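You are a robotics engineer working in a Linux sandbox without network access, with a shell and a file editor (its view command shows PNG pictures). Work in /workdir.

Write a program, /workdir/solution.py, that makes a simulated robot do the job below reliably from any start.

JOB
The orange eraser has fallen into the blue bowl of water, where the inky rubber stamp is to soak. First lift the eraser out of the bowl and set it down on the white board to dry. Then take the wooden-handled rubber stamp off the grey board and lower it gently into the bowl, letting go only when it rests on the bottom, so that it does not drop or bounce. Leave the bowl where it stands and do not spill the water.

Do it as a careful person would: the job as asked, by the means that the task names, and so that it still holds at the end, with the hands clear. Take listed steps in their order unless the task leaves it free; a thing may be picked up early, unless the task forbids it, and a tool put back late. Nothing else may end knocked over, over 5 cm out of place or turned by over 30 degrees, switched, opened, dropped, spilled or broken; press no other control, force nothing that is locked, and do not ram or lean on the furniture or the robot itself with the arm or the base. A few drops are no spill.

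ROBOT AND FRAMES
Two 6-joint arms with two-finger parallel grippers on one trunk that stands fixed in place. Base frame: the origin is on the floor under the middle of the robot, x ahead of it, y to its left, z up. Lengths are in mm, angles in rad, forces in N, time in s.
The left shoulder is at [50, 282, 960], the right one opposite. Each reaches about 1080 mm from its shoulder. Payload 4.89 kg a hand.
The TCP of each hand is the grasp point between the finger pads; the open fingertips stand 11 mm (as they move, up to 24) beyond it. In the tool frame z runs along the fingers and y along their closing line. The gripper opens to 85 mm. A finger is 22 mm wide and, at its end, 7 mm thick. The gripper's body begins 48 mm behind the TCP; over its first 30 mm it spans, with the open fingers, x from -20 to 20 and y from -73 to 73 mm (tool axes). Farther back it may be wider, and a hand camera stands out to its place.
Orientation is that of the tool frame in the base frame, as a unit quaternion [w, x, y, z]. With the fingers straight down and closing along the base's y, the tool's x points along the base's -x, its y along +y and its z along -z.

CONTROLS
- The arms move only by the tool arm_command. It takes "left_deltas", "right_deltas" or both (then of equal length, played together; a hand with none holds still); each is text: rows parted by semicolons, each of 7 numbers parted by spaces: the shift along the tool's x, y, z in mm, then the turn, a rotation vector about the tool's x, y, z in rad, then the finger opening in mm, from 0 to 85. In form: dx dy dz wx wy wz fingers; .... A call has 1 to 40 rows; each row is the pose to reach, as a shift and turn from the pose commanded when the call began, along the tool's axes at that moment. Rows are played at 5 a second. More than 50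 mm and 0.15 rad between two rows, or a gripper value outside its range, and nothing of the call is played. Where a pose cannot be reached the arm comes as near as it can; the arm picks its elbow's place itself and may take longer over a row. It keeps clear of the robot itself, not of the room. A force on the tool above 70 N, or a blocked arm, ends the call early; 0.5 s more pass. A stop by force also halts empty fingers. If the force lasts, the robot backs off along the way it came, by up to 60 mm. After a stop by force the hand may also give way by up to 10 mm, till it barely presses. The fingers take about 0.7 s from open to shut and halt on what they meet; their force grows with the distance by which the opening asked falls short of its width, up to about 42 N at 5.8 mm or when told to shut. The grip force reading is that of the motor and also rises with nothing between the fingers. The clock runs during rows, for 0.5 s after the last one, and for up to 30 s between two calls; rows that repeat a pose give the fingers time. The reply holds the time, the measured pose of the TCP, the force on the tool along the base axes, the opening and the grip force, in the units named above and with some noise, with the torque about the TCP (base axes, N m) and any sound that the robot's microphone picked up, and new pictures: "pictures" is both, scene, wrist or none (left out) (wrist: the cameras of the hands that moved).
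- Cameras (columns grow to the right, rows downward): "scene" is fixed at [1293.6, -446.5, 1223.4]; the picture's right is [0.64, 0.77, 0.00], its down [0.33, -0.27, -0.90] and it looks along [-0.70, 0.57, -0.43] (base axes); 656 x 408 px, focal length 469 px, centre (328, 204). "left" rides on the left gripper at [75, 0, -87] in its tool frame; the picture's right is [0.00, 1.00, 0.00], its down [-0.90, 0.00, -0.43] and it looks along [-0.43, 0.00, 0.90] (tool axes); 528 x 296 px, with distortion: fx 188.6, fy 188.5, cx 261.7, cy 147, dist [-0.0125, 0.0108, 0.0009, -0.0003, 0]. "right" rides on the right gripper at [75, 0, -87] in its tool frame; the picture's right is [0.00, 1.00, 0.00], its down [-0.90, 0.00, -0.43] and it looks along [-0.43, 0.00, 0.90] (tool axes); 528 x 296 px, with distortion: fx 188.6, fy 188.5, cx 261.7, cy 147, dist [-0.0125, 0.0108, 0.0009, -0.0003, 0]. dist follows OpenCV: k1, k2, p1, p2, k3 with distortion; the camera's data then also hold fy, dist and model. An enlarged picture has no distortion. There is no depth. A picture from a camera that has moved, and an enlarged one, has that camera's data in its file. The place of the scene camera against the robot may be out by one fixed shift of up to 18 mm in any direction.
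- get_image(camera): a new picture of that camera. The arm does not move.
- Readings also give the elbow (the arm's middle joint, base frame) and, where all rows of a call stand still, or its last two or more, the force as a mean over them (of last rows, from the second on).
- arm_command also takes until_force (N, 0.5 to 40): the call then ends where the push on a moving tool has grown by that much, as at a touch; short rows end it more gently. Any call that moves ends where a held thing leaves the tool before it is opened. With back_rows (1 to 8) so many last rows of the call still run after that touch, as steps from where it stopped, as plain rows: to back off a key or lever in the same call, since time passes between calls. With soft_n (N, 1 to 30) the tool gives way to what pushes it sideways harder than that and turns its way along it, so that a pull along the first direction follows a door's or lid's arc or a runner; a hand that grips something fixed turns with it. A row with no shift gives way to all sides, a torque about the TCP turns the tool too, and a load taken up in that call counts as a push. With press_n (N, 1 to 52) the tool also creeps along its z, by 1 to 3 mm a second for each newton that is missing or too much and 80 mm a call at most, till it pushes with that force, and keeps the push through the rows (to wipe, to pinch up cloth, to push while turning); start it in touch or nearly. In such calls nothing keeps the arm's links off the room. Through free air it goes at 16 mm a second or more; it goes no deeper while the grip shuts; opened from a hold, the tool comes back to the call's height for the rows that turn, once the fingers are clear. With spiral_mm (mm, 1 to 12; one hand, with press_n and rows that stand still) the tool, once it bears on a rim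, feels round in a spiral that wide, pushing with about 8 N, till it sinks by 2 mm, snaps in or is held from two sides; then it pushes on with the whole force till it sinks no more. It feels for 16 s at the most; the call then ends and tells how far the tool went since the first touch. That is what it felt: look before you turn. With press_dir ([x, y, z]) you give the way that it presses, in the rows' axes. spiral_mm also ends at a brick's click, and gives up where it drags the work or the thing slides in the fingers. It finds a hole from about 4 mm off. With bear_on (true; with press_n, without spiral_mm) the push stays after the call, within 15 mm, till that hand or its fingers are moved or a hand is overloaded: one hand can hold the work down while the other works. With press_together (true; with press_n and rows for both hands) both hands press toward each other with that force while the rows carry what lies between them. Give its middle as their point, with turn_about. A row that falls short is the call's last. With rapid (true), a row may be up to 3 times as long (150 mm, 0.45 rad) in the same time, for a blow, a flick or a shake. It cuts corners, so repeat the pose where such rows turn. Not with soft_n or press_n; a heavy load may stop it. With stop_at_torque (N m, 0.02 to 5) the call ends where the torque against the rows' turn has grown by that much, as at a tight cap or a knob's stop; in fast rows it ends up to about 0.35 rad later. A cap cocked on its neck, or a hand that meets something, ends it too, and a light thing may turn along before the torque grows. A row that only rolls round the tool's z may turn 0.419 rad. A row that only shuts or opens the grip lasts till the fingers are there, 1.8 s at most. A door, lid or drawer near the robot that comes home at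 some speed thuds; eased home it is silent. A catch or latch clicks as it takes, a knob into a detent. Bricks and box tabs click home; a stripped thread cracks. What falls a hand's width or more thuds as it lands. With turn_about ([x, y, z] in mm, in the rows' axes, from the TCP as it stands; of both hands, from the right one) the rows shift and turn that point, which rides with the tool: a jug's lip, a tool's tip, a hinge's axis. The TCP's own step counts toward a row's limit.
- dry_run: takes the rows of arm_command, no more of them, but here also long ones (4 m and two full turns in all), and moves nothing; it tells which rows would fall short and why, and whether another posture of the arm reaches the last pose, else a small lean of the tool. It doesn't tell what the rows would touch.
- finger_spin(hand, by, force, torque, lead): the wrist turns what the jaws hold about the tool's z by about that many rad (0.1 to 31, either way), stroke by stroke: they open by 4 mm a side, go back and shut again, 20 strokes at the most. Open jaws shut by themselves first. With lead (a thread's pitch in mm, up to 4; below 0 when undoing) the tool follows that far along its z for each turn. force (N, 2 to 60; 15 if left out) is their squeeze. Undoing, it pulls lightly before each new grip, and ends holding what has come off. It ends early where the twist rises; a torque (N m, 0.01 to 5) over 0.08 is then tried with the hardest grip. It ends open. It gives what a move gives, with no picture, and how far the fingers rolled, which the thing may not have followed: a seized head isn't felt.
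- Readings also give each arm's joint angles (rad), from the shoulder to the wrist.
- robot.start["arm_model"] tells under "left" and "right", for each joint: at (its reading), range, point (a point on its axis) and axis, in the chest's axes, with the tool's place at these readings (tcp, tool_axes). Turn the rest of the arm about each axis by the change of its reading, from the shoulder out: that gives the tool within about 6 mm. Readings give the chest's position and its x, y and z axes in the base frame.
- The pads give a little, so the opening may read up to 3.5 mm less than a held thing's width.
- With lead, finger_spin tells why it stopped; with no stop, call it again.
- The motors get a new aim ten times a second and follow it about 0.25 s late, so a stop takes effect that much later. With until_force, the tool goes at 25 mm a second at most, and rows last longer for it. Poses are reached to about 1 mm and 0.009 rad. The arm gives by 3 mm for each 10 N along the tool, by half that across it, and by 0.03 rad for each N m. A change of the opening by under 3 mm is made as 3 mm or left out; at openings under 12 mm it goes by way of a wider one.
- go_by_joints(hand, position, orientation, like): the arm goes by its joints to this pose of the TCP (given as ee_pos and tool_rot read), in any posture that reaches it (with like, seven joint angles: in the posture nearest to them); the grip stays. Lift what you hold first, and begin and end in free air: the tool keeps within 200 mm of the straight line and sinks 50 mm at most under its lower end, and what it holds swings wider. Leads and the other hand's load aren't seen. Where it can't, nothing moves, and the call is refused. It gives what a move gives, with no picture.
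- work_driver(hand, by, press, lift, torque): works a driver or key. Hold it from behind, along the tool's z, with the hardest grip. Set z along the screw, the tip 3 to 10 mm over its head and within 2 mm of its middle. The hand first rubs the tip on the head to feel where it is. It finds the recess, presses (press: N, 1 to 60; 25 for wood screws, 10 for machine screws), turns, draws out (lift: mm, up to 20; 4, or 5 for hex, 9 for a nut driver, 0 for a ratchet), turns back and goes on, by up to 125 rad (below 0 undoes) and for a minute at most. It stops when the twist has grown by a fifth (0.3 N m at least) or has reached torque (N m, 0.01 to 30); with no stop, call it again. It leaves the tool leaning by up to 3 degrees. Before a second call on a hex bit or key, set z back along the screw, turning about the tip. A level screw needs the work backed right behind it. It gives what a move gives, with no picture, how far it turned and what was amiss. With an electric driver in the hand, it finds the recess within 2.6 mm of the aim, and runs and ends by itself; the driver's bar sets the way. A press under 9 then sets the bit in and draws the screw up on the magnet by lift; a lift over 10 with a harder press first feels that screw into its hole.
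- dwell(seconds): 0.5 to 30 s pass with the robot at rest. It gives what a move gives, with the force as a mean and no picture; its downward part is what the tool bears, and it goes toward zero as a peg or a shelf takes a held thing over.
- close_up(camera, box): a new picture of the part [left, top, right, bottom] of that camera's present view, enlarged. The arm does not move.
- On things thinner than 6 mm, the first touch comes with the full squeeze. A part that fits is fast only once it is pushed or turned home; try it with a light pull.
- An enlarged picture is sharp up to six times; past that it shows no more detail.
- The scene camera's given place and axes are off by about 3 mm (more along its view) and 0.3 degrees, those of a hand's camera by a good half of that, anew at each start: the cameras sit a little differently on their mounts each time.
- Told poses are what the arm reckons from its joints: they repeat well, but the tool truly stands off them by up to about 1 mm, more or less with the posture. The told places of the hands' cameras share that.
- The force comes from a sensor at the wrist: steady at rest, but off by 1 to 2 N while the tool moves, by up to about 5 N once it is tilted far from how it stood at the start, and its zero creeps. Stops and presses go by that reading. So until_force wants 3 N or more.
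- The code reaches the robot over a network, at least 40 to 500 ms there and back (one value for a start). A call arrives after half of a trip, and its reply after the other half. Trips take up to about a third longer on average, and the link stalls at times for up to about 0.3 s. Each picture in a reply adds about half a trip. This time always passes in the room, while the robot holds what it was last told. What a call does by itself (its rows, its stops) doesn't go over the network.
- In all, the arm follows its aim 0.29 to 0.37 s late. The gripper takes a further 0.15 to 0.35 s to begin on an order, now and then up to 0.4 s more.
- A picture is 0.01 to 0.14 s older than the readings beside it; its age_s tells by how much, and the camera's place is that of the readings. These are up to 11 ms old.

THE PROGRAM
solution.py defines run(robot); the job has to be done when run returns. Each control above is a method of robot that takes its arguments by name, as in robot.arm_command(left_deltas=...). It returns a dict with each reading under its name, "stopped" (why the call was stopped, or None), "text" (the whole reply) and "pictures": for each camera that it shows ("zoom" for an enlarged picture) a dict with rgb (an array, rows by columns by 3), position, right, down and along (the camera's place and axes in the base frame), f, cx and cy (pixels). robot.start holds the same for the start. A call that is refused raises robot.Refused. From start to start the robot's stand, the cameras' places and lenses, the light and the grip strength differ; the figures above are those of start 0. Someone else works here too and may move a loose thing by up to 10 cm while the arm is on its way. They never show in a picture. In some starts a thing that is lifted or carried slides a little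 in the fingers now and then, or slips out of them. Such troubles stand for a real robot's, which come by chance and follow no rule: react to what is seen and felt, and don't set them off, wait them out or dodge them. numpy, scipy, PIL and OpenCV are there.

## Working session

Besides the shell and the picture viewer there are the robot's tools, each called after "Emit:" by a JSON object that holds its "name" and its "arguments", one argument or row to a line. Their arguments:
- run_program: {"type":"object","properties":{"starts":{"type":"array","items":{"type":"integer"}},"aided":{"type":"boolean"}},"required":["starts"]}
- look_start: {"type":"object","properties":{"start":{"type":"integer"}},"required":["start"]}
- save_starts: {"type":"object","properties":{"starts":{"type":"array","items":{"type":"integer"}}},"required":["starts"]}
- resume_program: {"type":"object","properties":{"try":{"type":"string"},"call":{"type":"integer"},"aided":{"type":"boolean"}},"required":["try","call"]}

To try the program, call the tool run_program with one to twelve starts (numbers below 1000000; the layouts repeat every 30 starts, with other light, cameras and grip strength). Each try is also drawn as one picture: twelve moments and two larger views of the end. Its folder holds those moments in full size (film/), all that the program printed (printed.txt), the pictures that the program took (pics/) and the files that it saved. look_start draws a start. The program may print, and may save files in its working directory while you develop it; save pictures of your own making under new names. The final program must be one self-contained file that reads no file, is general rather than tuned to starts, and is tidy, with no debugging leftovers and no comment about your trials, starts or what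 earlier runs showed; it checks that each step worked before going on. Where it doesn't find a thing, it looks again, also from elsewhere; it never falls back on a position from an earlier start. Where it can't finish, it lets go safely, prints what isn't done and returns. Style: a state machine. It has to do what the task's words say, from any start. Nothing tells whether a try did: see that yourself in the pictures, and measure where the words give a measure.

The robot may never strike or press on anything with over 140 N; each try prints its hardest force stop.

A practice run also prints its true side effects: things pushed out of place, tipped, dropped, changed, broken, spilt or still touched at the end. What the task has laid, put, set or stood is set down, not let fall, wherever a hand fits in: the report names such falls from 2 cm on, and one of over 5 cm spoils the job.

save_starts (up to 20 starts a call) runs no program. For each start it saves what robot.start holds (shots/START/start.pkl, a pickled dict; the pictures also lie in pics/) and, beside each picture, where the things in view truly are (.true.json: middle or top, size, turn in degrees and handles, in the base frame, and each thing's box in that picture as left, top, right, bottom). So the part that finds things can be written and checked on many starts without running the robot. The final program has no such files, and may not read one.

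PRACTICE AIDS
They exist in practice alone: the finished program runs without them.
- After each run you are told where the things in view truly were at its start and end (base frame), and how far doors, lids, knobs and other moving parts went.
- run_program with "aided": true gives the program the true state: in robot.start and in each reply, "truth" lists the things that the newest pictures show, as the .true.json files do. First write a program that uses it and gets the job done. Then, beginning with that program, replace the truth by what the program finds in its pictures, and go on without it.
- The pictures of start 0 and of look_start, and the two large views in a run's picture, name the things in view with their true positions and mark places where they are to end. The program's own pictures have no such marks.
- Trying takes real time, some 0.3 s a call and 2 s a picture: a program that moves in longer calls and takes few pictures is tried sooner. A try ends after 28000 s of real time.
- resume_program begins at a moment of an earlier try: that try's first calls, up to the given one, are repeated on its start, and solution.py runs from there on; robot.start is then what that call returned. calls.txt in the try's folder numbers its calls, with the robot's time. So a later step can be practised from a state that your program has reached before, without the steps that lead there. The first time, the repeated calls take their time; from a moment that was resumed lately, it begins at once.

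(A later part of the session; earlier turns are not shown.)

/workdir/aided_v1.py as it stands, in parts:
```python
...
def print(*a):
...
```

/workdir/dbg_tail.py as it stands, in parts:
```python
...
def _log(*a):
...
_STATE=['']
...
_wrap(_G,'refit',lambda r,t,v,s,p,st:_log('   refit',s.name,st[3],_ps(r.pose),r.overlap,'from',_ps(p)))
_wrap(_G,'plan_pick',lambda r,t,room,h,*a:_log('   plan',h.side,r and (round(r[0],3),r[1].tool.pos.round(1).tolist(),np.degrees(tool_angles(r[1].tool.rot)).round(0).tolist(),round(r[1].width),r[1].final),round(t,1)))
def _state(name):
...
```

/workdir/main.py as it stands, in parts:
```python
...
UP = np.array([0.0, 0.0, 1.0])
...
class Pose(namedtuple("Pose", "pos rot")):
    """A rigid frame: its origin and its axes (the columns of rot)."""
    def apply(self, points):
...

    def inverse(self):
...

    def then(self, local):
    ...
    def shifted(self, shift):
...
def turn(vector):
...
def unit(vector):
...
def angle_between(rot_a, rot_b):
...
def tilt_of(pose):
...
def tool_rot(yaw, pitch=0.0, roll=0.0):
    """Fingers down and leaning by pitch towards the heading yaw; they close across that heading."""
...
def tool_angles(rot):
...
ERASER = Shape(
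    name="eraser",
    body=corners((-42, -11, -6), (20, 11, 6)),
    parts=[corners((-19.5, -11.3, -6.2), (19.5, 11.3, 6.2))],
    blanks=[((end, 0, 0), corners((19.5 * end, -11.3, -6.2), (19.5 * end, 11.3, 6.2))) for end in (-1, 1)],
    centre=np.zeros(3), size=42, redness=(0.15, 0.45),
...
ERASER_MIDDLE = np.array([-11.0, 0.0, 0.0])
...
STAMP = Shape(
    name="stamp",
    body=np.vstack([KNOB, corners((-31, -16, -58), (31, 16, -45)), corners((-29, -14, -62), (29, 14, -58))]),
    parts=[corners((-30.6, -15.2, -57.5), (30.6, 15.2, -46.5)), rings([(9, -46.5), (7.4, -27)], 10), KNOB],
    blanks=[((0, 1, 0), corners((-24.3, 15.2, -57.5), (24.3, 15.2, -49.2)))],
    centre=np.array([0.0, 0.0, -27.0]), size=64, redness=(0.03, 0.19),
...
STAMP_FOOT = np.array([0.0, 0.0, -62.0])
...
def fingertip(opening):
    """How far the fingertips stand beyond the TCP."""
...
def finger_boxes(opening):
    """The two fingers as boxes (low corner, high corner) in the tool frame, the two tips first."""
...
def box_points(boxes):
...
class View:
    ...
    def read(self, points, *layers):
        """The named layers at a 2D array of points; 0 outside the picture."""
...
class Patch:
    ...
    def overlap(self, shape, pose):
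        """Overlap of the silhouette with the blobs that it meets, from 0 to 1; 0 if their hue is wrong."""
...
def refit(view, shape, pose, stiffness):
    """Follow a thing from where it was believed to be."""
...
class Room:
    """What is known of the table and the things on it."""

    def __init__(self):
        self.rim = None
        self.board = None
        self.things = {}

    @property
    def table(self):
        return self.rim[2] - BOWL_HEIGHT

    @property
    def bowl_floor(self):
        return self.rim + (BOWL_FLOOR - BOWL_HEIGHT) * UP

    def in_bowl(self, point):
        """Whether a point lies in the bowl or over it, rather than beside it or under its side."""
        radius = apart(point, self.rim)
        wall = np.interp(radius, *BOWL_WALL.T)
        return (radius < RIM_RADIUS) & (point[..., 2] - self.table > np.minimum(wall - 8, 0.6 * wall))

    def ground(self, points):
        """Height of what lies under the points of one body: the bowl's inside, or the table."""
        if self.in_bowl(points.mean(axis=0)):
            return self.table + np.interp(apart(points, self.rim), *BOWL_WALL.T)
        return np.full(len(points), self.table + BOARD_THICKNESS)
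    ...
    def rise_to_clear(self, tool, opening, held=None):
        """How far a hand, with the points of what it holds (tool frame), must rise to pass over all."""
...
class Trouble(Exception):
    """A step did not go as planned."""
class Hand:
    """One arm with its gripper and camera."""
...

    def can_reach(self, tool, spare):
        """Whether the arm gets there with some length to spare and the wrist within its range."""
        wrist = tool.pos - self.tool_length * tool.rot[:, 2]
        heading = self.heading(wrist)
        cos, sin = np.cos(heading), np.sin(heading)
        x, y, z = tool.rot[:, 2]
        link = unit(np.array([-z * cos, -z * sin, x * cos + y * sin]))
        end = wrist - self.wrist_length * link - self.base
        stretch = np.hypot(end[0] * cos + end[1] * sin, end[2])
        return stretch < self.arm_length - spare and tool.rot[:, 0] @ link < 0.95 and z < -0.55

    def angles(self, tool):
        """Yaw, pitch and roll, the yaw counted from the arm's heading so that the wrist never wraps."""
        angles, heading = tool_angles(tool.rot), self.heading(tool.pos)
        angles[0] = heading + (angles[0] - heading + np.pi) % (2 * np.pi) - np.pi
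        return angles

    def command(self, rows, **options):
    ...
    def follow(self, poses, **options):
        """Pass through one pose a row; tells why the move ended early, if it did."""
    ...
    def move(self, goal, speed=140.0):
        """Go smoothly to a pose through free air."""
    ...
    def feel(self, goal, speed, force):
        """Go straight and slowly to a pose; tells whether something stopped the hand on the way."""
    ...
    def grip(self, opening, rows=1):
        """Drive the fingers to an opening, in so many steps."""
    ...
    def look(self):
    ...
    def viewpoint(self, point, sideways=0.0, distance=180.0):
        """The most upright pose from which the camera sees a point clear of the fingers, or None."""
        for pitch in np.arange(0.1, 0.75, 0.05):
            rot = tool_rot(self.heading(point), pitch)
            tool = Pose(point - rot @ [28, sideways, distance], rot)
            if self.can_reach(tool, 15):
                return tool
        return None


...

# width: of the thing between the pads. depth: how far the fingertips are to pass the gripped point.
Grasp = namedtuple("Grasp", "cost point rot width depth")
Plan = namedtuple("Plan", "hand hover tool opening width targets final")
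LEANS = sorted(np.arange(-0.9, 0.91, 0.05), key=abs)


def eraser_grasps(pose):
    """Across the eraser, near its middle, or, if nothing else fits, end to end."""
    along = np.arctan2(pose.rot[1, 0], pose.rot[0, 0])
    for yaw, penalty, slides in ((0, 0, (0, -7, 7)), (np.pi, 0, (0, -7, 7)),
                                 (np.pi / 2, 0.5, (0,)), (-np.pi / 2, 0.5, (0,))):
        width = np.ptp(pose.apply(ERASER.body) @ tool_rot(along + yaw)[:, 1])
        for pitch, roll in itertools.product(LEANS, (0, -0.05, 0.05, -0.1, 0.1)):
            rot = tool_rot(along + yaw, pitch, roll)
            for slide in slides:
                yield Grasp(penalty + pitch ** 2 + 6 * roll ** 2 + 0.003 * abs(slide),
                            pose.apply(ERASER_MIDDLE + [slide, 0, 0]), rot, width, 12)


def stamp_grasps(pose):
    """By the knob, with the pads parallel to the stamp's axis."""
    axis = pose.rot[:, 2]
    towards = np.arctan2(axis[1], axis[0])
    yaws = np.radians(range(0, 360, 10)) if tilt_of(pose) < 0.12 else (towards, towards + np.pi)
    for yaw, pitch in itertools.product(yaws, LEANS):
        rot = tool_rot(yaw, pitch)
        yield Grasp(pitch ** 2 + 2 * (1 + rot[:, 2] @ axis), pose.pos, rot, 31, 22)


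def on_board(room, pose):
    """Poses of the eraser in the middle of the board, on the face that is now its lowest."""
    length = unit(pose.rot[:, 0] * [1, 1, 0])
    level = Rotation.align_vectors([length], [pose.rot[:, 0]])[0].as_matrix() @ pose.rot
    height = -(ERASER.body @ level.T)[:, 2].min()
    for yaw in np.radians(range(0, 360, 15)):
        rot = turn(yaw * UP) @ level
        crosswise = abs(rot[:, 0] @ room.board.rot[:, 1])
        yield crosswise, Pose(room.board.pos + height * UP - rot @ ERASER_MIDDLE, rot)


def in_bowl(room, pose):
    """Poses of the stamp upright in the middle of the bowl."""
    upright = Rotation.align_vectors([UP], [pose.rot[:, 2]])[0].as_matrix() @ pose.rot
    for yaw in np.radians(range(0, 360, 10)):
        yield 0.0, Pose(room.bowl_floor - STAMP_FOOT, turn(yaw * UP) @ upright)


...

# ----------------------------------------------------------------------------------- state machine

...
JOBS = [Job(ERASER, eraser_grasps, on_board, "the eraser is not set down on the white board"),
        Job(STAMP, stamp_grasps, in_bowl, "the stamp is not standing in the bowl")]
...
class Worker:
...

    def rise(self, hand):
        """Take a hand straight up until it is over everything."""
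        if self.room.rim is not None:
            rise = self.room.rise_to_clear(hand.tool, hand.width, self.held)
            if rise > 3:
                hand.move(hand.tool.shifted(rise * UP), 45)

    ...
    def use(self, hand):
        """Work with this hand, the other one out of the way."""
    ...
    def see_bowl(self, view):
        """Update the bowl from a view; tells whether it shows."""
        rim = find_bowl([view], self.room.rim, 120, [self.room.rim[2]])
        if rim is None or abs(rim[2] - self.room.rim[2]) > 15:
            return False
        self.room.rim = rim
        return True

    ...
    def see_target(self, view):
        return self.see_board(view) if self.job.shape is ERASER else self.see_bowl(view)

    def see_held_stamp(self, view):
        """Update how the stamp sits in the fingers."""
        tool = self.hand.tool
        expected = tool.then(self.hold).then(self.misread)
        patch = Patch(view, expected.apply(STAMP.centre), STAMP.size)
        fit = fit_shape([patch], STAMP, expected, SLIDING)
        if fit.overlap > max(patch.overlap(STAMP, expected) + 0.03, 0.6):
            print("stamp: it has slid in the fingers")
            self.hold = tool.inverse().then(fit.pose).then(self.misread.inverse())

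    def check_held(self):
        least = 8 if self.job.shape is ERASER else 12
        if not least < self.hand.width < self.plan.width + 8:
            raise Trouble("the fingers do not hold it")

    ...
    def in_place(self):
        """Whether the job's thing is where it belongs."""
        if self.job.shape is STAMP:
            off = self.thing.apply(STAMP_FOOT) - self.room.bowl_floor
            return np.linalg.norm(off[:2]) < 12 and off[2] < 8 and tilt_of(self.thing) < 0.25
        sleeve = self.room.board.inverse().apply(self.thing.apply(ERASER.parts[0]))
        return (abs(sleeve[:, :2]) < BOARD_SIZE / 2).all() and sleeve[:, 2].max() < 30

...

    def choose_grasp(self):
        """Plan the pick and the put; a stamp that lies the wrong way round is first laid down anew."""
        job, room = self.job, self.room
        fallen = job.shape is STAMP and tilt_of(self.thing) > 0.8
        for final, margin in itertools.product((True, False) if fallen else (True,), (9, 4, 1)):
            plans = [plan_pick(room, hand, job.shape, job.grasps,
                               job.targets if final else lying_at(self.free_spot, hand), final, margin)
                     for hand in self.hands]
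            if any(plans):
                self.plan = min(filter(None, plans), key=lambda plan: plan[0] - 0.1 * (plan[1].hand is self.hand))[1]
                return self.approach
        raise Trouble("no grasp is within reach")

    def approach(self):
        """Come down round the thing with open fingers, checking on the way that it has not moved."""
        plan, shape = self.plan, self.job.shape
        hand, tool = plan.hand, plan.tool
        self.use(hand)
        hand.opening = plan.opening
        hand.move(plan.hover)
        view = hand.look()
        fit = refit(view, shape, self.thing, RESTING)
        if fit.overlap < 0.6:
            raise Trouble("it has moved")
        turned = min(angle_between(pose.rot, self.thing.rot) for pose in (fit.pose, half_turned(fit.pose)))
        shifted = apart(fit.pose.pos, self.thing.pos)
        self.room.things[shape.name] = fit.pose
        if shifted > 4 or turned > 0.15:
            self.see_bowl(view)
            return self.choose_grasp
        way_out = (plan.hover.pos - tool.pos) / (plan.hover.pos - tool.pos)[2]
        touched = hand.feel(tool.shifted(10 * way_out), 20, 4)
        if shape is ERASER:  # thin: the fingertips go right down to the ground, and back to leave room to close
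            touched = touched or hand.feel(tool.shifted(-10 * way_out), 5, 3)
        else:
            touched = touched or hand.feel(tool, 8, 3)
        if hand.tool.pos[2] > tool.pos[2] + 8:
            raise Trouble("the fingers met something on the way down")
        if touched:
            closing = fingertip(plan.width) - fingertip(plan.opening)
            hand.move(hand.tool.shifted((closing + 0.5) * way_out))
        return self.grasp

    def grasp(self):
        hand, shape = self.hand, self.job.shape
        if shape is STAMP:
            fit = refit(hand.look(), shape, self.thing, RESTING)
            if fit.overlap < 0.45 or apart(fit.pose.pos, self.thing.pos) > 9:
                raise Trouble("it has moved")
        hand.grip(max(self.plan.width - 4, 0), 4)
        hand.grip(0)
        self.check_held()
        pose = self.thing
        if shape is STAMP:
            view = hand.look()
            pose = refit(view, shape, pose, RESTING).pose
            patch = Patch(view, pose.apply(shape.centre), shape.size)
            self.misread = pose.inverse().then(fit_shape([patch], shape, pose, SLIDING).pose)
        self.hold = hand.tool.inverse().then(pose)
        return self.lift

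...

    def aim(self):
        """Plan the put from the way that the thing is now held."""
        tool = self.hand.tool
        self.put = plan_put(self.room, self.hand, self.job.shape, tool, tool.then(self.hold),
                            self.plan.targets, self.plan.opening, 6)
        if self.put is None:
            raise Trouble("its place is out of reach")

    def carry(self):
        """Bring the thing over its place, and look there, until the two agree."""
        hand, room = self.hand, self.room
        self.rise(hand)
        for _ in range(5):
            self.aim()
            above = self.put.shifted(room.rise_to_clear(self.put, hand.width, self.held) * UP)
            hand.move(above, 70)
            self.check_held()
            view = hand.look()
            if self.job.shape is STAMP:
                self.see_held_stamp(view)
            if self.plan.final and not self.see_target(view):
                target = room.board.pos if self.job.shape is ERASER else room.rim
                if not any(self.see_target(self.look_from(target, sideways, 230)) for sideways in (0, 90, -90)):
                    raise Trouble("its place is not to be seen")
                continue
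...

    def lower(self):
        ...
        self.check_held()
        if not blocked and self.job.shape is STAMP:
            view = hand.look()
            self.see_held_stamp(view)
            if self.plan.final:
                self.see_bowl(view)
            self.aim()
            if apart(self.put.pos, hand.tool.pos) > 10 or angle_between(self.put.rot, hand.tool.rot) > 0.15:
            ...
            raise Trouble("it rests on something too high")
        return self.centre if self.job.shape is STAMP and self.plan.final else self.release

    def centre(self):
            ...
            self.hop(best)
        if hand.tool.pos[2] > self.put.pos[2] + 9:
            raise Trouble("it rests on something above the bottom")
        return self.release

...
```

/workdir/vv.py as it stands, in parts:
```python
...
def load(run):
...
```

```bash
cd /workdir && python3 - <<'E'
s=open('main.py').read()
def rep(a,b):
    global s
    assert s.count(a)==1,(s.count(a),a)
    s=s.replace(a,b)
def between(a,b,new):
    global s
    i=s.index(a); j=s.index(b,i); s=s[:i]+new+s[j:]
rep('''    def can_reach(self, tool, spare):
        """Whether the arm gets there with some length to spare and the wrist within its range."""''','''    def spare(self, tool):
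        """The length that the arm has to spare at a pose; -inf where the wrist is out of its range."""''')
rep("return stretch < self.arm_length - spare and tool.rot[:, 0] @ link < 0.95 and z < -0.55","return self.arm_length - stretch if tool.rot[:, 0] @ link < 0.95 and z < -0.55 else -np.inf")
rep("if self.can_reach(tool, 15):","if self.spare(tool) > 15:")
between("# width: of the thing between the pads.","def on_board",'''# width: of the thing between the pads. depth: how far the fingertips are to pass the gripped point.
Grasp = namedtuple("Grasp", "cost point rot opening width depth")
Plan = namedtuple("Plan", "cost hand hover tool opening width targets")
LEANS = np.arange(-18, 19) * 0.05


def eraser_grasps(pose):
    """Across the eraser near its middle; failing that askew, so that the pads turn it, or end to end."""
    along = np.arctan2(pose.rot[1, 0], pose.rot[0, 0])
    width = np.ptp(pose.apply(ERASER.body) @ tool_rot(along)[:, 1])
    ways = [(0.6 * abs(skew), skew, slide, (width + 22 * abs(np.sin(skew))) / np.cos(skew) + spare, width)
            for skew, spare in ((0, 16), (-0.3, 12), (0.3, 12), (-0.55, 12), (0.55, 12)) for slide in (0, -7, 7)]
    ways.append((0.7, np.pi / 2, 0, 76, 62))
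    for flip, pitch, roll in itertools.product((0, np.pi), LEANS[::2], (0, -0.05, 0.05, -0.1, 0.1, -0.2, 0.2)):
        for penalty, skew, slide, opening, width in ways:
            yield Grasp(penalty + pitch ** 2 + 6 * roll ** 2 + 0.003 * abs(slide),
                        pose.apply(ERASER_MIDDLE + [slide, 0, 0]), tool_rot(along + flip + skew, pitch, roll),
                        opening, width, 12)


def stamp_grasps(pose):
    """By the knob, with the pads parallel to the stamp's axis; a fallen one also by the neck."""
    axis = pose.rot[:, 2]
    towards = np.arctan2(axis[1], axis[0])
    yaws = np.radians(range(0, 360, 10)) if tilt_of(pose) < 0.12 else (towards, towards + np.pi)
    for yaw, pitch in itertools.product(yaws, LEANS):
        rot = tool_rot(yaw, pitch)
        yield Grasp(pitch ** 2 + 2 * (1 + rot[:, 2] @ axis), pose.pos, rot, 53, 31, 22)
        if tilt_of(pose) > 0.8 and abs(rot[:, 2] @ axis) < 0.45:
            for roll in (0, -0.1, 0.1, -0.2, 0.2, -0.35, 0.35):
                yield Grasp(2 + pitch ** 2 + roll ** 2 + (rot[:, 2] @ axis) ** 2, pose.apply([0, 0, -29.0]),
                            tool_rot(yaw, pitch, roll), 40, 21, 12)


''')
between("def in_bowl(room, pose):","# ----------------------------------------------------------------------------------- state machine",'''def standing_at(foot):
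    """Makes the poses of the stamp upright on a point."""

    def targets(room, pose):
        upright = Rotation.align_vectors([UP], [pose.rot[:, 2]])[0].as_matrix() @ pose.rot
        for yaw in np.radians(range(0, 360, 10)):
            yield 0.0, Pose(foot - STAMP_FOOT, turn(yaw * UP) @ upright)

    return targets


def in_bowl(room, pose):
    """Poses of the stamp upright in the middle of the bowl."""
    return standing_at(room.bowl_floor)(room, pose)


def lying_at(spot):
    """Makes the poses of the fallen stamp on a point, turned so that a hand can come from the knob's end."""

    def targets(room, pose):
        axis = pose.rot[:, 2]
        level = Rotation.align_vectors([unit(axis * [1, 1, 0])], [axis])[0].as_matrix() @ pose.rot
        for yaw in np.radians(range(0, 360, 10)):
            rot = turn(yaw * UP) @ level
            if rot[0, 2] < -0.5:
                height = -((STAMP.body - STAMP.centre) @ rot.T)[:, 2].min()
                yield 1 + rot[0, 2], Pose(spot + height * UP - rot @ STAMP.centre, rot)

    return targets


def plan_put(room, hand, shape, tool, pose, targets, opening, turn_cost):
    """The cost and the tool pose that bring a thing, at pose with the tool at tool, to its best target."""
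    hold = pose.inverse().then(tool)
    held, obstacles = hold.inverse().apply(shape.body), room.obstacles(shape)
    options = [(penalty, target.then(hold)) for penalty, target in targets(room, pose)]
    options = [(penalty + turn_cost * angle_between(put.rot, tool.rot), put) for penalty, put in options]
    best = np.inf, None
    for cost, put in sorted(options, key=lambda option: option[0]):
        if cost >= best[0]:
            break
        spare = hand.spare(put)
        if spare > 3:
            spare = min(spare, hand.spare(put.shifted(room.rise_to_clear(put, opening, held) * UP)))
            cost += 0.01 * max(16 - spare, 0)
            if spare > 3 and cost < best[0] and room.clearance(put, opening, obstacles) > 3:
                best = cost, put
    return best


def plan_pick(room, hand, shape, grasps, targets):
    """The best grasp that this hand can make, and from which it can go on to a target, or None."""
    pose, obstacles = room.things[shape.name], room.obstacles(shape)
    options = [(grasp.cost + 0.02 * hand.wrist_turn(Pose(grasp.point, grasp.rot)) ** 2, grasp)
               for grasp in grasps(pose) if hand.spare(Pose(grasp.point + 15 * UP, grasp.rot)) > 0]
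    best = Plan(np.inf, *[None] * 6)
    for cost, grasp in sorted(options, key=lambda option: option[0]):
        if cost >= best.cost:
            break
        along, opening = grasp.rot[:, 2], grasp.opening
        tool = Pose(grasp.point + (grasp.depth - fingertip(opening)) * along, grasp.rot)
        tips = tool.apply(box_points(finger_boxes(opening)[:2]))
        gap, least_depth = (4, 4) if shape is STAMP else (0, -3)
        backed = next((back for back in range(grasp.depth - least_depth + 1)
                       if ((tips - back * along)[:, 2] - room.ground(tips - back * along)).min() >= gap), None)
        if backed is None:
            continue
        tool = tool.shifted(-backed * along)
        rise = room.rise_to_clear(tool, opening, tool.inverse().apply(pose.apply(shape.body)))
        for way_out in (UP, along / along[2]):
            hover = tool.shifted(rise * way_out)
            if min(hand.spare(tool), hand.spare(hover)) < 12:
                continue
            clearance = min(room.clearance(tool.shifted(share * rise * way_out), opening, obstacles)
                            for share in (0, 0.25, 0.5, 0.75))
            total = cost + 0.01 * max(9 - clearance, 0) ** 2
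            if clearance > 1 and total < best.cost:
                total += plan_put(room, hand, shape, tool, pose, targets, opening, 0.2)[0]
                if total < best.cost:
                    best = Plan(total, hand, hover, tool, opening, grasp.width, targets)
    return None if best.hand is None else best


''')
rep('''    def angles(self, tool):
        """Yaw, pitch and roll, the yaw counted from the arm's heading so that the wrist never wraps."""
        angles, heading = tool_angles(tool.rot), self.heading(tool.pos)
        angles[0] = heading + (angles[0] - heading + np.pi) % (2 * np.pi) - np.pi
        return angles
''','''    def wrist_turn(self, tool):
        """The tool's yaw against the arm's heading."""
        yaw = np.arctan2(-tool.rot[1, 0], -tool.rot[0, 0])
        return (yaw - self.heading(tool.pos) + np.pi) % (2 * np.pi) - np.pi

    def angles(self, tool):
        """Yaw, pitch and roll, the yaw counted from the arm's heading so that the wrist never wraps."""
        return np.array([self.heading(tool.pos) + self.wrist_turn(tool), *tool_angles(tool.rot)[1:]])
''')
between("    def choose_grasp(self):","    def approach(self):",'''    def choose_grasp(self):
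        """Plan the pick and the put. A fallen stamp is first stood up, or else laid so that it can be."""
        job = self.job
        fallen = job.shape is STAMP and tilt_of(self.thing) > 0.25
        for targets in (standing_at(self.free_spot), lying_at(self.free_spot)) if fallen else (job.targets,):
            plans = [plan_pick(self.room, hand, job.shape, job.grasps, targets) for hand in self.hands]
            if any(plans):
                self.plan = min(filter(None, plans), key=lambda plan: plan.cost - 0.1 * (plan.hand is self.hand))
                return self.approach
        raise Trouble("no grasp is within reach")

''')
between("    def aim(self):","    def carry(self):","")
rep('''    def check_held(self):''','''    def aim(self, turn_cost):
        """Plan the put from the way that the thing is now held."""
        tool = self.hand.tool
        _, self.put = plan_put(self.room, self.hand, self.job.shape, tool, tool.then(self.hold),
                               self.plan.targets, self.plan.opening, turn_cost)
        if self.put is None:
            raise Trouble("its place is out of reach")

    def check_held(self):''')
rep('''            self.aim()
            above =''','''            self.aim(0.2)
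            above =''')
s=s.replace("self.aim()","self.aim(3)")
rep('''    def rise(self, hand):''','''    @property
    def final(self):
        """Whether the present plan brings the thing to its own place."""
        return self.plan.targets is self.job.targets

    @property
    def soaking(self):
        """Whether the present plan brings the stamp into the bowl."""
        return self.plan.targets is in_bowl

    def rise(self, hand):''')
rep('''            if self.job.shape is STAMP:
                self.see_held_stamp(view)
            if self.plan.final and not''','''            if self.soaking:
                self.see_held_stamp(view)
            if self.final and not''')
rep('''        if not blocked and self.job.shape is STAMP:''','''        if self.soaking and not blocked:''')
rep('''            if self.plan.final:
                self.see_bowl(view)
''','''            self.see_bowl(view)
''')
rep("self.centre if self.job.shape is STAMP and self.plan.final else","self.centre if self.soaking else")
rep("if self.plan.final:","if self.final:")
rep('''        if shape is STAMP:
            view = hand.look()
            pose =''','''        if self.soaking:
            view = hand.look()
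            pose =''')
rep('''        if shape is STAMP:
            fit = refit(hand.look()''','''        if self.soaking:
            fit = refit(hand.look()''')
rep('''        if fit.overlap > max(patch.overlap(STAMP, expected) + 0.03, 0.6):''','''        better = fit.overlap > max(patch.overlap(STAMP, expected) + 0.03, 0.6)
        if better and fit.pose.pos[2] < expected.pos[2] + 3:  # it cannot slide upwards''')
rep('''        self.room.rim = rim
        return True''','''        if self.hold is not None:  # keep the height by which the held thing was measured, so that errors cancel
            rim = rim + (rim - view.origin) * (self.room.rim - rim)[2] / (rim - view.origin)[2]
        self.room.rim = rim
        return True''')
rep('''        if hand.tool.pos[2] > self.put.pos[2] + 9:
            raise Trouble("it rests on something above the bottom")''','''        if not -5 < (hand.tool.pos - self.put.pos)[2] < 12:
            raise Trouble("what it rests on is not the bowl's bottom")''')
open('main.py','w').write(s)
d=open('dbg_tail.py').read()
d=d.replace("r and (round(r[0],3),r[1].tool.pos.round(1).tolist(),np.degrees(tool_angles(r[1].tool.rot)).round(0).tolist(),round(r[1].width),r[1].final)","r and (round(float(r.cost),3),r.tool.pos.round(1).tolist(),np.degrees(tool_angles(r.tool.rot)).round(0).tolist(),round(r.opening),r.targets.__qualname__[:8])")
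open('dbg_tail.py','w').write(d)
E
cat > tp.py <<'E'
from main import *
import pickle,time
class R: start=pickle.load(open('shots/2/start.pkl','rb'))
hands=[Hand(R,'left'),Hand(R,'right')]
def room_at(x,y):
    room=Room(); room.rim=np.array([x,y,828.]); room.board=Pose(np.array([x,y-200,762.]),turn(np.pi/2*UP))
    room.things={'eraser':Pose(np.array([x,y+11,774.]),turn(np.pi/2*UP)),'stamp':Pose(np.array([x,y+220,824.]),turn(np.pi/2*UP))}
    return room
def show(room,job,targets=None,tag=''):
    t=time.time(); ps=[plan_pick(room,h,job.shape,job.grasps,targets or job.targets) for h in hands]; t=round(time.time()-t,1)
    if not any(ps): print(tag,job.shape.name,'NONE',t); return None
    r=min(filter(None,ps),key=lambda p:p.cost)
    c,put=plan_put(room,r.hand,job.shape,r.tool,room.things[job.shape.name],r.targets,r.opening,.2)
    print(tag,job.shape.name,r.hand.side,round(r.cost,2),r.tool.pos.round().tolist(),np.degrees(tool_angles(r.tool.rot)).round(0).tolist(),'open',round(r.opening),'clear',round(room.clearance(r.tool,r.opening,room.obstacles(job.shape)),1),'put',np.degrees(tool_angles(put.rot)).round(0).tolist(),t)
    return r
if __name__=='__main__':
  for x,y in ((845,50),(795,-50),(895,0),(845,0),(845,-50),(905,0),(925,0),(945,0),(945,50),(990,0)):
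    room=room_at(x,y)
    for job in JOBS:
        show(room,job,None,(x,y))
        room.things['eraser']=Pose(np.array([x,y-190,768.]),turn(np.pi/2*UP))
E
python3 tp.py
```

```text
(845, 50) eraser right 0.04 [845.0, 48.0, 793.0] [90.0, 6.0, -0.0] open 38 clear 8.4 put [90.0, 6.0, -0.0] 6.2
(845, 50) stamp left 0.0 [845.0, 270.0, 823.0] [0.0, -0.0, 0.0] open 53 clear 89.4 put [0.0, -0.0, 0.0] 0.1
(795, -50) eraser right 0.03 [795.0, -50.0, 791.0] [90.0, -0.0, 0.0] open 38 clear 11.0 put [90.0, -0.0, 0.0] 6.6
(795, -50) stamp left 0.0 [795.0, 170.0, 823.0] [-10.0, -0.0, 0.0] open 53 clear 88.0 put [-10.0, -0.0, 0.0] 0.1
(895, 0) eraser right 0.21 [895.0, 1.0, 794.0] [90.0, 17.0, 0.0] open 38 clear 6.3 put [90.0, 17.0, 0.0] 2.8
(895, 0) stamp left 0.08 [895.0, 220.0, 823.0] [0.0, 11.0, 0.0] open 53 clear 89.5 put [0.0, 11.0, 0.0] 0.9
(845, 0) eraser right 0.03 [845.0, 0.0, 791.0] [90.0, -0.0, 0.0] open 38 clear 11.0 put [90.0, -0.0, 0.0] 5.7
(845, 0) stamp left 0.01 [845.0, 220.0, 823.0] [0.0, 3.0, 0.0] open 53 clear 89.4 put [0.0, 3.0, 0.0] 0.2
(845, -50) eraser right 0.03 [845.0, -50.0, 791.0] [90.0, -0.0, 0.0] open 38 clear 11.0 put [90.0, -0.0, 0.0] 4.1
(845, -50) stamp left 0.02 [845.0, 170.0, 823.0] [-30.0, 6.0, 0.0] open 53 clear 92.9 put [-30.0, 6.0, 0.0] 0.5
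(905, 0) eraser right 0.31 [904.0, 3.0, 793.0] [73.0, 11.0, 0.0] open 42 clear 6.7 put [73.0, 11.0, 0.0] 2.5
(905, 0) stamp left 0.12 [905.0, 220.0, 823.0] [-20.0, 11.0, 0.0] open 53 clear 91.0 put [-20.0, 11.0, 0.0] 1.3
(925, 0) eraser right 0.72 [922.0, 1.0, 795.0] [58.0, 17.0, 0.0] open 51 clear 3.8 put [58.0, 17.0, 0.0] 2.3
(925, 0) stamp left 0.18 [925.0, 220.0, 823.0] [-20.0, 17.0, 0.0] open 53 clear 88.9 put [-20.0, 17.0, 0.0] 1.3
(945, 0) eraser right 0.88 [940.0, -12.0, 796.0] [58.0, 17.0, -3.0] open 51 clear 2.6 put [58.0, 17.0, -3.0] 1.4
(945, 0) stamp left 0.29 [945.0, 220.0, 823.0] [-30.0, 20.0, 0.0] open 53 clear 82.7 put [-30.0, 20.0, 0.0] 1.0
(945, 50) eraser NONE 1.9
(945, 50) stamp left 0.18 [945.0, 270.0, 823.0] [-10.0, 17.0, -0.0] open 53 clear 88.9 put [-10.0, 17.0, -0.0] 1.0
(990, 0) eraser NONE 0.6
(990, 0) stamp left 0.65 [991.0, 220.0, 823.0] [-30.0, 32.0, 0.0] open 53 clear 57.2 put [-30.0, 32.0, 0.0] 0.9
```

```bash
cd /workdir && python3 - <<'E'
s=open('main.py').read()
def rep(a,b):
    global s
    assert s.count(a)==1,(s.count(a),a)
    s=s.replace(a,b)
rep('''def plan_pick(room, hand, shape, grasps, targets):
    """The best grasp that this hand can make, and from which it can go on to a target, or None."""''','''def plan_pick(room, hands, shape, grasps, targets):
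    """The best grasp from which a hand, rather the first one, can go on to a target; or None."""''')
rep('''    options = [(grasp.cost + 0.02 * hand.wrist_turn(Pose(grasp.point, grasp.rot)) ** 2, grasp)
               for grasp in grasps(pose) if hand.spare(Pose(grasp.point + 15 * UP, grasp.rot)) > 0]
''','''    options = [(grasp.cost + 0.1 * rank + 0.02 * hand.wrist_turn(Pose(grasp.point, grasp.rot)) ** 2, hand, grasp)
               for grasp in grasps(pose) for rank, hand in enumerate(hands)]
''')
rep('''    for cost, grasp in sorted(options, key=lambda option: option[0]):
        if cost >= best.cost:
            break
        along, opening = grasp.rot[:, 2], grasp.opening
        tool = Pose(grasp.point + (grasp.depth - fingertip(opening)) * along, grasp.rot)
''','''    for cost, hand, grasp in sorted(options, key=lambda option: option[0]):
        if cost >= best.cost:
            break
        along, opening = grasp.rot[:, 2], grasp.opening
        tool = Pose(grasp.point + (grasp.depth - fingertip(opening)) * along, grasp.rot)
        if hand.spare(tool.shifted(-15 * along)) < 12:
            continue
''')
rep('''            plans = [plan_pick(self.room, hand, job.shape, job.grasps, targets) for hand in self.hands]
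            if any(plans):
                self.plan = min(filter(None, plans), key=lambda plan: plan.cost - 0.1 * (plan.hand is self.hand))
                return self.approach
''','''            plan = plan_pick(self.room, hands, job.shape, job.grasps, targets)
            if plan:
                self.plan = plan
                return self.approach
''')
rep('''        job = self.job
        fallen =''','''        job, hands = self.job, sorted(self.hands, key=lambda hand: hand is not self.hand)
        fallen =''')
open('main.py','w').write(s)
d=open('dbg_tail.py').read()
d=d.replace("_log('   plan',h.side,r and (","_log('   plan',r and (r.hand.side,")
open('dbg_tail.py','w').write(d)
t=open('tp.py').read()
t=t.replace("ps=[plan_pick(room,h,job.shape,job.grasps,targets or job.targets) for h in hands]","ps=[plan_pick(room,hands[::1 if job.shape is STAMP else -1],job.shape,job.grasps,targets or job.targets)]")
t=t.replace("    if not any(ps): print(tag,job.shape.name,'NONE',t); return None","    if not any(ps):\n        if not quiet: print(tag,job.shape.name,'NONE',t)\n        return None").replace("tag=''","tag='',quiet=False")
open('tp.py','w').write(t)
E
cat > tp2.py <<'E'
from tp import *
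def lying(room,xy,yaw,rest):
    rot=turn(np.radians(yaw)*UP)@turn(rest); p=Pose(np.array([*xy,800.])-rot@STAMP.centre,rot)
    for _ in range(3):
        b=p.apply(STAMP.body); p=p.shifted((room.ground(b)-b[:,2]).max()*UP)
    return p
for bx,by in ((895,0),(795,-50)):
  room=room_at(bx,by); room.things['eraser']=Pose(np.array([bx,by-190,768.]),turn(np.pi/2*UP)); spot=np.array([bx,by+220,762.])
  for name,xy in (('board',(bx,by+220)),('near',(bx,by+105)),('bowl',(bx,by))):
    for yaw in (0,45,90,180,270):
        p=lying(room,xy,yaw,(np.pi/2,0,0)); room.things['stamp']=p
        tag=f'{bx} {name} axis {np.degrees(np.arctan2(p.rot[1,2],p.rot[0,2])):.0f}'
        show(room,JOBS[1],standing_at(spot),tag+' stand',True) or show(room,JOBS[1],lying_at(spot),tag+' lay')
E
python3 tp.py | head -6; python3 tp2.py
```

```text
(845, 50) eraser right 0.04 [845.0, 48.0, 793.0] [90.0, 6.0, -0.0] open 38 clear 8.4 put [90.0, 6.0, -0.0] 0.2
(845, 50) stamp left 0.0 [845.0, 270.0, 823.0] [0.0, -0.0, 0.0] open 53 clear 89.4 put [0.0, -0.0, 0.0] 0.1
(795, -50) eraser right 0.03 [795.0, -50.0, 791.0] [90.0, -0.0, 0.0] open 38 clear 11.0 put [90.0, -0.0, 0.0] 0.1
(795, -50) stamp left 0.0 [795.0, 170.0, 823.0] [-10.0, -0.0, 0.0] open 53 clear 88.0 put [-10.0, -0.0, 0.0] 0.1
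(895, 0) eraser right 0.21 [895.0, 1.0, 794.0] [90.0, 17.0, 0.0] open 38 clear 6.3 put [90.0, 17.0, 0.0] 0.3
(895, 0) stamp left 0.08 [895.0, 220.0, 823.0] [0.0, 11.0, 0.0] open 53 clear 89.5 put [0.0, 11.0, 0.0] 0.9
895 board axis -90 lay stamp left 1.68 [895.0, 188.0, 789.0] [-90.0, -26.0, 0.0] open 53 clear 43.9 put [-160.0, -26.0, -0.0] 0.0
895 board axis -45 lay stamp left 2.36 [914.0, 201.0, 788.0] [-45.0, -3.0, 0.0] open 53 clear 66.6 put [-165.0, -3.0, 0.0] 0.6
895 board axis -0 lay stamp left 2.52 [922.0, 220.0, 788.0] [-0.0, -3.0, -0.0] open 53 clear 69.5 put [-160.0, -3.0, 0.0] 0.4
895 board axis 90 stand stamp left 1.57 [895.0, 256.0, 790.0] [-90.0, 37.0, 0.0] open 53 clear 11.0 put [-100.0, -53.0, -0.0] 0.2
895 board axis 180 stand stamp left 1.61 [859.0, 220.0, 790.0] [-0.0, 37.0, -0.0] open 53 clear 11.0 put [80.0, -53.0, -0.0] 0.1
895 near axis -90 lay stamp left 2.34 [895.0, 107.0, 789.0] [-90.0, -0.0, 0.0] open 40 clear 16.3 put [-160.0, -0.0, 0.0] 0.5
895 near axis -45 lay stamp left 2.9 [888.0, 109.0, 795.0] [-45.0, 20.0, 6.0] open 40 clear 7.0 put [-135.0, 20.0, 6.0] 0.4
895 near axis -0 lay stamp NONE 0.2
895 near axis 90 stand stamp left 1.57 [895.0, 141.0, 790.0] [-90.0, 37.0, 0.0] open 53 clear 11.0 put [-100.0, -53.0, -0.0] 0.2
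895 near axis 180 lay stamp NONE 0.3
895 bowl axis -90 lay stamp left 2.35 [894.0, 3.0, 802.0] [-90.0, 3.0, 6.0] open 40 clear 9.6 put [-160.0, 3.0, 6.0] 0.3
895 bowl axis -45 lay stamp left 2.51 [892.0, 3.0, 802.0] [-45.0, 9.0, 0.0] open 40 clear 13.1 put [-165.0, 9.0, 0.0] 0.5
895 bowl axis -0 lay stamp left 2.67 [891.0, 0.0, 802.0] [-0.0, 9.0, -0.0] open 40 clear 13.1 put [-160.0, 9.0, 0.0] 0.5
895 bowl axis 90 lay stamp left 2.34 [894.0, -1.0, 802.0] [-90.0, 3.0, 6.0] open 40 clear 9.8 put [-10.0, 3.0, 6.0] 0.3
895 bowl axis 180 lay stamp left 2.03 [896.0, 1.0, 802.0] [-0.0, 6.0, -6.0] open 40 clear 9.0 put [-0.0, 6.0, -6.0] 0.1
795 board axis -90 stand stamp left 1.55 [795.0, 133.0, 789.0] [-90.0, -43.0, 0.0] open 53 clear 11.4 put [-90.0, 47.0, 0.0] 0.2
795 board axis -45 lay stamp left 1.9 [817.0, 148.0, 790.0] [-45.0, -20.0, 0.0] open 53 clear 50.5 put [-165.0, -20.0, 0.0] 0.1
795 board axis -0 lay stamp left 2.05 [826.0, 170.0, 790.0] [-0.0, -20.0, 0.0] open 53 clear 62.5 put [-170.0, -20.0, 0.0] 0.2
795 board axis 90 stand stamp left 1.57 [795.0, 206.0, 790.0] [-90.0, 37.0, 0.0] open 53 clear 11.0 put [-90.0, -53.0, 0.0] 0.2
795 board axis 180 stand stamp left 1.58 [759.0, 170.0, 790.0] [-0.0, 37.0, -0.0] open 53 clear 11.0 put [60.0, -53.0, 0.0] 0.2
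795 near axis -90 lay stamp left 2.33 [795.0, 57.0, 789.0] [-90.0, -0.0, 0.0] open 40 clear 16.3 put [-170.0, -0.0, 0.0] 1.1
795 near axis -45 lay stamp left 2.65 [791.0, 61.0, 794.0] [-45.0, 17.0, -6.0] open 40 clear 8.3 put [-165.0, 17.0, -6.0] 0.9
795 near axis -0 lay stamp NONE 0.6
795 near axis 90 stand stamp left 1.56 [795.0, 91.0, 790.0] [-90.0, 37.0, 0.0] open 53 clear 11.0 put [-90.0, -53.0, 0.0] 0.2
795 near axis 180 lay stamp NONE 0.6
795 bowl axis -90 lay stamp left 2.32 [795.0, -48.0, 802.0] [-90.0, -0.0, 0.0] open 40 clear 15.8 put [-170.0, -0.0, 0.0] 0.9
795 bowl axis -45 lay stamp left 2.46 [794.0, -49.0, 802.0] [-45.0, -0.0, 0.0] open 40 clear 15.8 put [-165.0, -0.0, 0.0] 1.0
795 bowl axis -0 lay stamp left 2.61 [793.0, -50.0, 802.0] [-0.0, -0.0, 0.0] open 40 clear 15.8 put [-170.0, -0.0, -0.0] 1.0
795 bowl axis 90 lay stamp left 2.32 [795.0, -52.0, 802.0] [-90.0, -0.0, 0.0] open 40 clear 15.8 put [-10.0, 0.0, -0.0] 0.8
795 bowl axis 180 lay stamp left 2.0 [797.0, -50.0, 802.0] [-0.0, -0.0, 0.0] open 40 clear 15.8 put [-0.0, -0.0, 0.0] 0.0
```

```bash
cd /workdir && python3 - <<'E'
s=open('main.py').read()
def rep(a,b):
    global s
    assert s.count(a)==1,(s.count(a),a)
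    s=s.replace(a,b)
rep('''"""By the knob, with the pads parallel to the stamp's axis; a fallen one also by the neck."""''','''"""By the knob, the pads parallel to the stamp's axis; a fallen one also by its neck or its block."""''')
rep('''                            tool_rot(yaw, pitch, roll), 40, 21, 12)
''','''                            tool_rot(yaw, pitch, roll), 40, 21, 12)
            if abs(pose.rot[2, 1]) > 0.9:
                for end in (-24, 24):
                    yield Grasp(3 + pitch ** 2, pose.apply([end, 0, -54.0]), tool_rot(yaw + np.pi / 2, pitch),
                                33, 17, 10)
''')
open('main.py','w').write(s)
E
python3 tp2.py | grep near
cat > fault_tail.py <<'E'

# ---- practice-only fault injection
_F={'left':None}
_move=Hand.move
def _fmove(self,goal,speed=140.):
    f=_F.get('fault'); w=_F.get('worker')
    if f and f[0]=='slip' and w.job.shape.name==f[1] and _STATE[0]==f[2] and np.linalg.norm(goal.pos-self.tool.pos)>25:
        _F['fault']=None; _log('FAULT',f)
        a=self.tool; _move(self,Pose(a.pos+(goal.pos-a.pos)*f[3]+np.array(f[4] if len(f)>4 else [0,0,0]),a.rot if len(f)<6 else turn(f[5])@a.rot),speed)
        self.command([[0]*6+[self.width+14]]*3); self.command([[0]*7]*4)
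        raise Trouble('injected slip')
    return _move(self,goal,speed)
Hand.move=_fmove
def _before(name,fn):
    old=getattr(Worker,name)
    def new(self):
        _F['worker']=self; f=_F.get('fault')
        if f: fn(self,f)
        return old(self)
    new.__name__=name; setattr(Worker,name,new)
def _shift_stamp(w,f):
    h=w.plan.hand; w.use(h); back=h.tool; p=w.plan
    h.opening=53; h.move(p.hover); h.move(p.tool,40); h.grip(27,3); h.grip(0); h.move(p.tool.shifted(10*UP),30)
    g=Pose(p.tool.pos+[f[1],f[2],10],turn(np.radians(f[3])*UP)@p.tool.rot); h.move(g,70); h.feel(g.shifted(-16*UP),8,3); h.grip(53,4); h.move(h.tool.shifted(90*UP),50); h.move(back)
def _drag(w,h,point,d,inside):
    back=h.tool; op=h.opening; rot=tool_rot(0,0.25); h.opening=0
    tip=lambda p:Pose(p-24*rot[:,2],rot)
    h.move(tip(point+130*UP)); 
    if inside:
        h.move(tip(point+6*UP),40)
        e=unit(np.array(d,float))*38+d
        h.move(tip(point+6*UP+e),15); h.move(h.tool.shifted(-unit(e)*20),20)
    else:
        h.move(tip(point+10*UP),50); h.feel(tip(point-8*UP),5,6); h.follow([h.tool.shifted(-2*UP+np.array(d)*k/30) for k in range(31)])
    h.move(h.tool.shifted(130*UP),40); h.opening=op; h.move(back)
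def _appr(w,f):
    if f[0]=='stamp' and w.job.shape is STAMP: _F['fault']=None; _log('FAULT',f); _shift_stamp(w,f)
    if f[0]=='bowl' and w.job.shape.name==f[3]: _F['fault']=None; _log('FAULT',f); _drag(w,w.hand,w.room.bowl_floor+(25 if f[3]=='eraser' else 0)*UP+0,np.array([f[1],f[2],0.]),True)
    if f[0]=='board' and w.job.shape is ERASER: _F['fault']=None; _log('FAULT',f); _drag(w,w.hand,w.room.board.pos,np.array([f[1],f[2],0.]),False)
def _lift(w,f):
    if f[0]=='slide' and w.job.shape.name==f[1]:
        _F['fault']=None; _log('FAULT',f); h=w.hand; wd=h.width
        h.grip(wd+8,2); t=h.tool; h.move(Pose(t.pos+f[2],turn(t.rot[:,1]*f[3])@t.rot),20); h.grip(wd-4,3); h.grip(0)
_before('approach',_appr); _before('lift',_lift); _before('survey',lambda w,f:None)
_run2=run
def run(robot):
    k=_STARTS.get(str(robot.start['left_ee_pos'])); _F['fault']=_FAULTS.get(k); print('FAULT',_F['fault']); _run2(robot)
E
cat > mkf.py <<'E'
import sys,pickle
st={str(pickle.load(open(f'shots/{s}/start.pkl','rb'))['left_ee_pos']):s for s in range(20)}
open('solution.py','w').write(open('main.py').read()+open('dbg_tail.py').read()+open('fault_tail.py').read()+f'\n_STARTS={st}\n_FAULTS={sys.argv[1]}\n')
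E
python3 mkf.py "{0:('slip','eraser','lift',0.9),1:('slip','eraser','carry',0.45),2:('slip','stamp','carry',0.3),3:('slip','stamp','carry',0.95),4:('slide','stamp',[0,0,9],0),5:('stamp',-60,-70,40)}"
```

```text
895 near axis -90 lay stamp left 2.34 [895.0, 107.0, 789.0] [-90.0, -0.0, 0.0] open 40 clear 16.3 put [-160.0, -0.0, 0.0] 0.4
895 near axis -45 lay stamp left 2.9 [888.0, 109.0, 795.0] [-45.0, 20.0, 6.0] open 40 clear 7.0 put [-135.0, 20.0, 6.0] 0.4
895 near axis -0 lay stamp left 3.65 [868.0, 129.0, 792.0] [-90.0, -0.0, 0.0] open 33 clear 35.9 put [80.0, -0.0, -0.0] 0.5
895 near axis 90 stand stamp left 1.57 [895.0, 141.0, 790.0] [-90.0, 37.0, 0.0] open 53 clear 11.0 put [-100.0, -53.0, -0.0] 0.2
895 near axis 180 lay stamp left 3.05 [922.0, 130.0, 791.0] [-90.0, 6.0, 0.0] open 33 clear 41.6 put [-90.0, 6.0, 0.0] 0.3
795 near axis -90 lay stamp left 2.33 [795.0, 57.0, 789.0] [-90.0, -0.0, 0.0] open 40 clear 16.3 put [-170.0, -0.0, 0.0] 1.1
795 near axis -45 lay stamp left 2.65 [791.0, 61.0, 794.0] [-45.0, 17.0, -6.0] open 40 clear 8.3 put [-165.0, 17.0, -6.0] 0.9
795 near axis -0 lay stamp left 3.64 [768.0, 79.0, 792.0] [-90.0, -0.0, 0.0] open 33 clear 35.9 put [80.0, -0.0, -0.0] 1.1
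795 near axis 90 stand stamp left 1.56 [795.0, 91.0, 790.0] [-90.0, 37.0, 0.0] open 53 clear 11.0 put [-90.0, -53.0, 0.0] 0.2
795 near axis 180 lay stamp left 3.03 [822.0, 79.0, 792.0] [-90.0, -0.0, 0.0] open 33 clear 35.9 put [-90.0, -0.0, 0.0] 0.6
```

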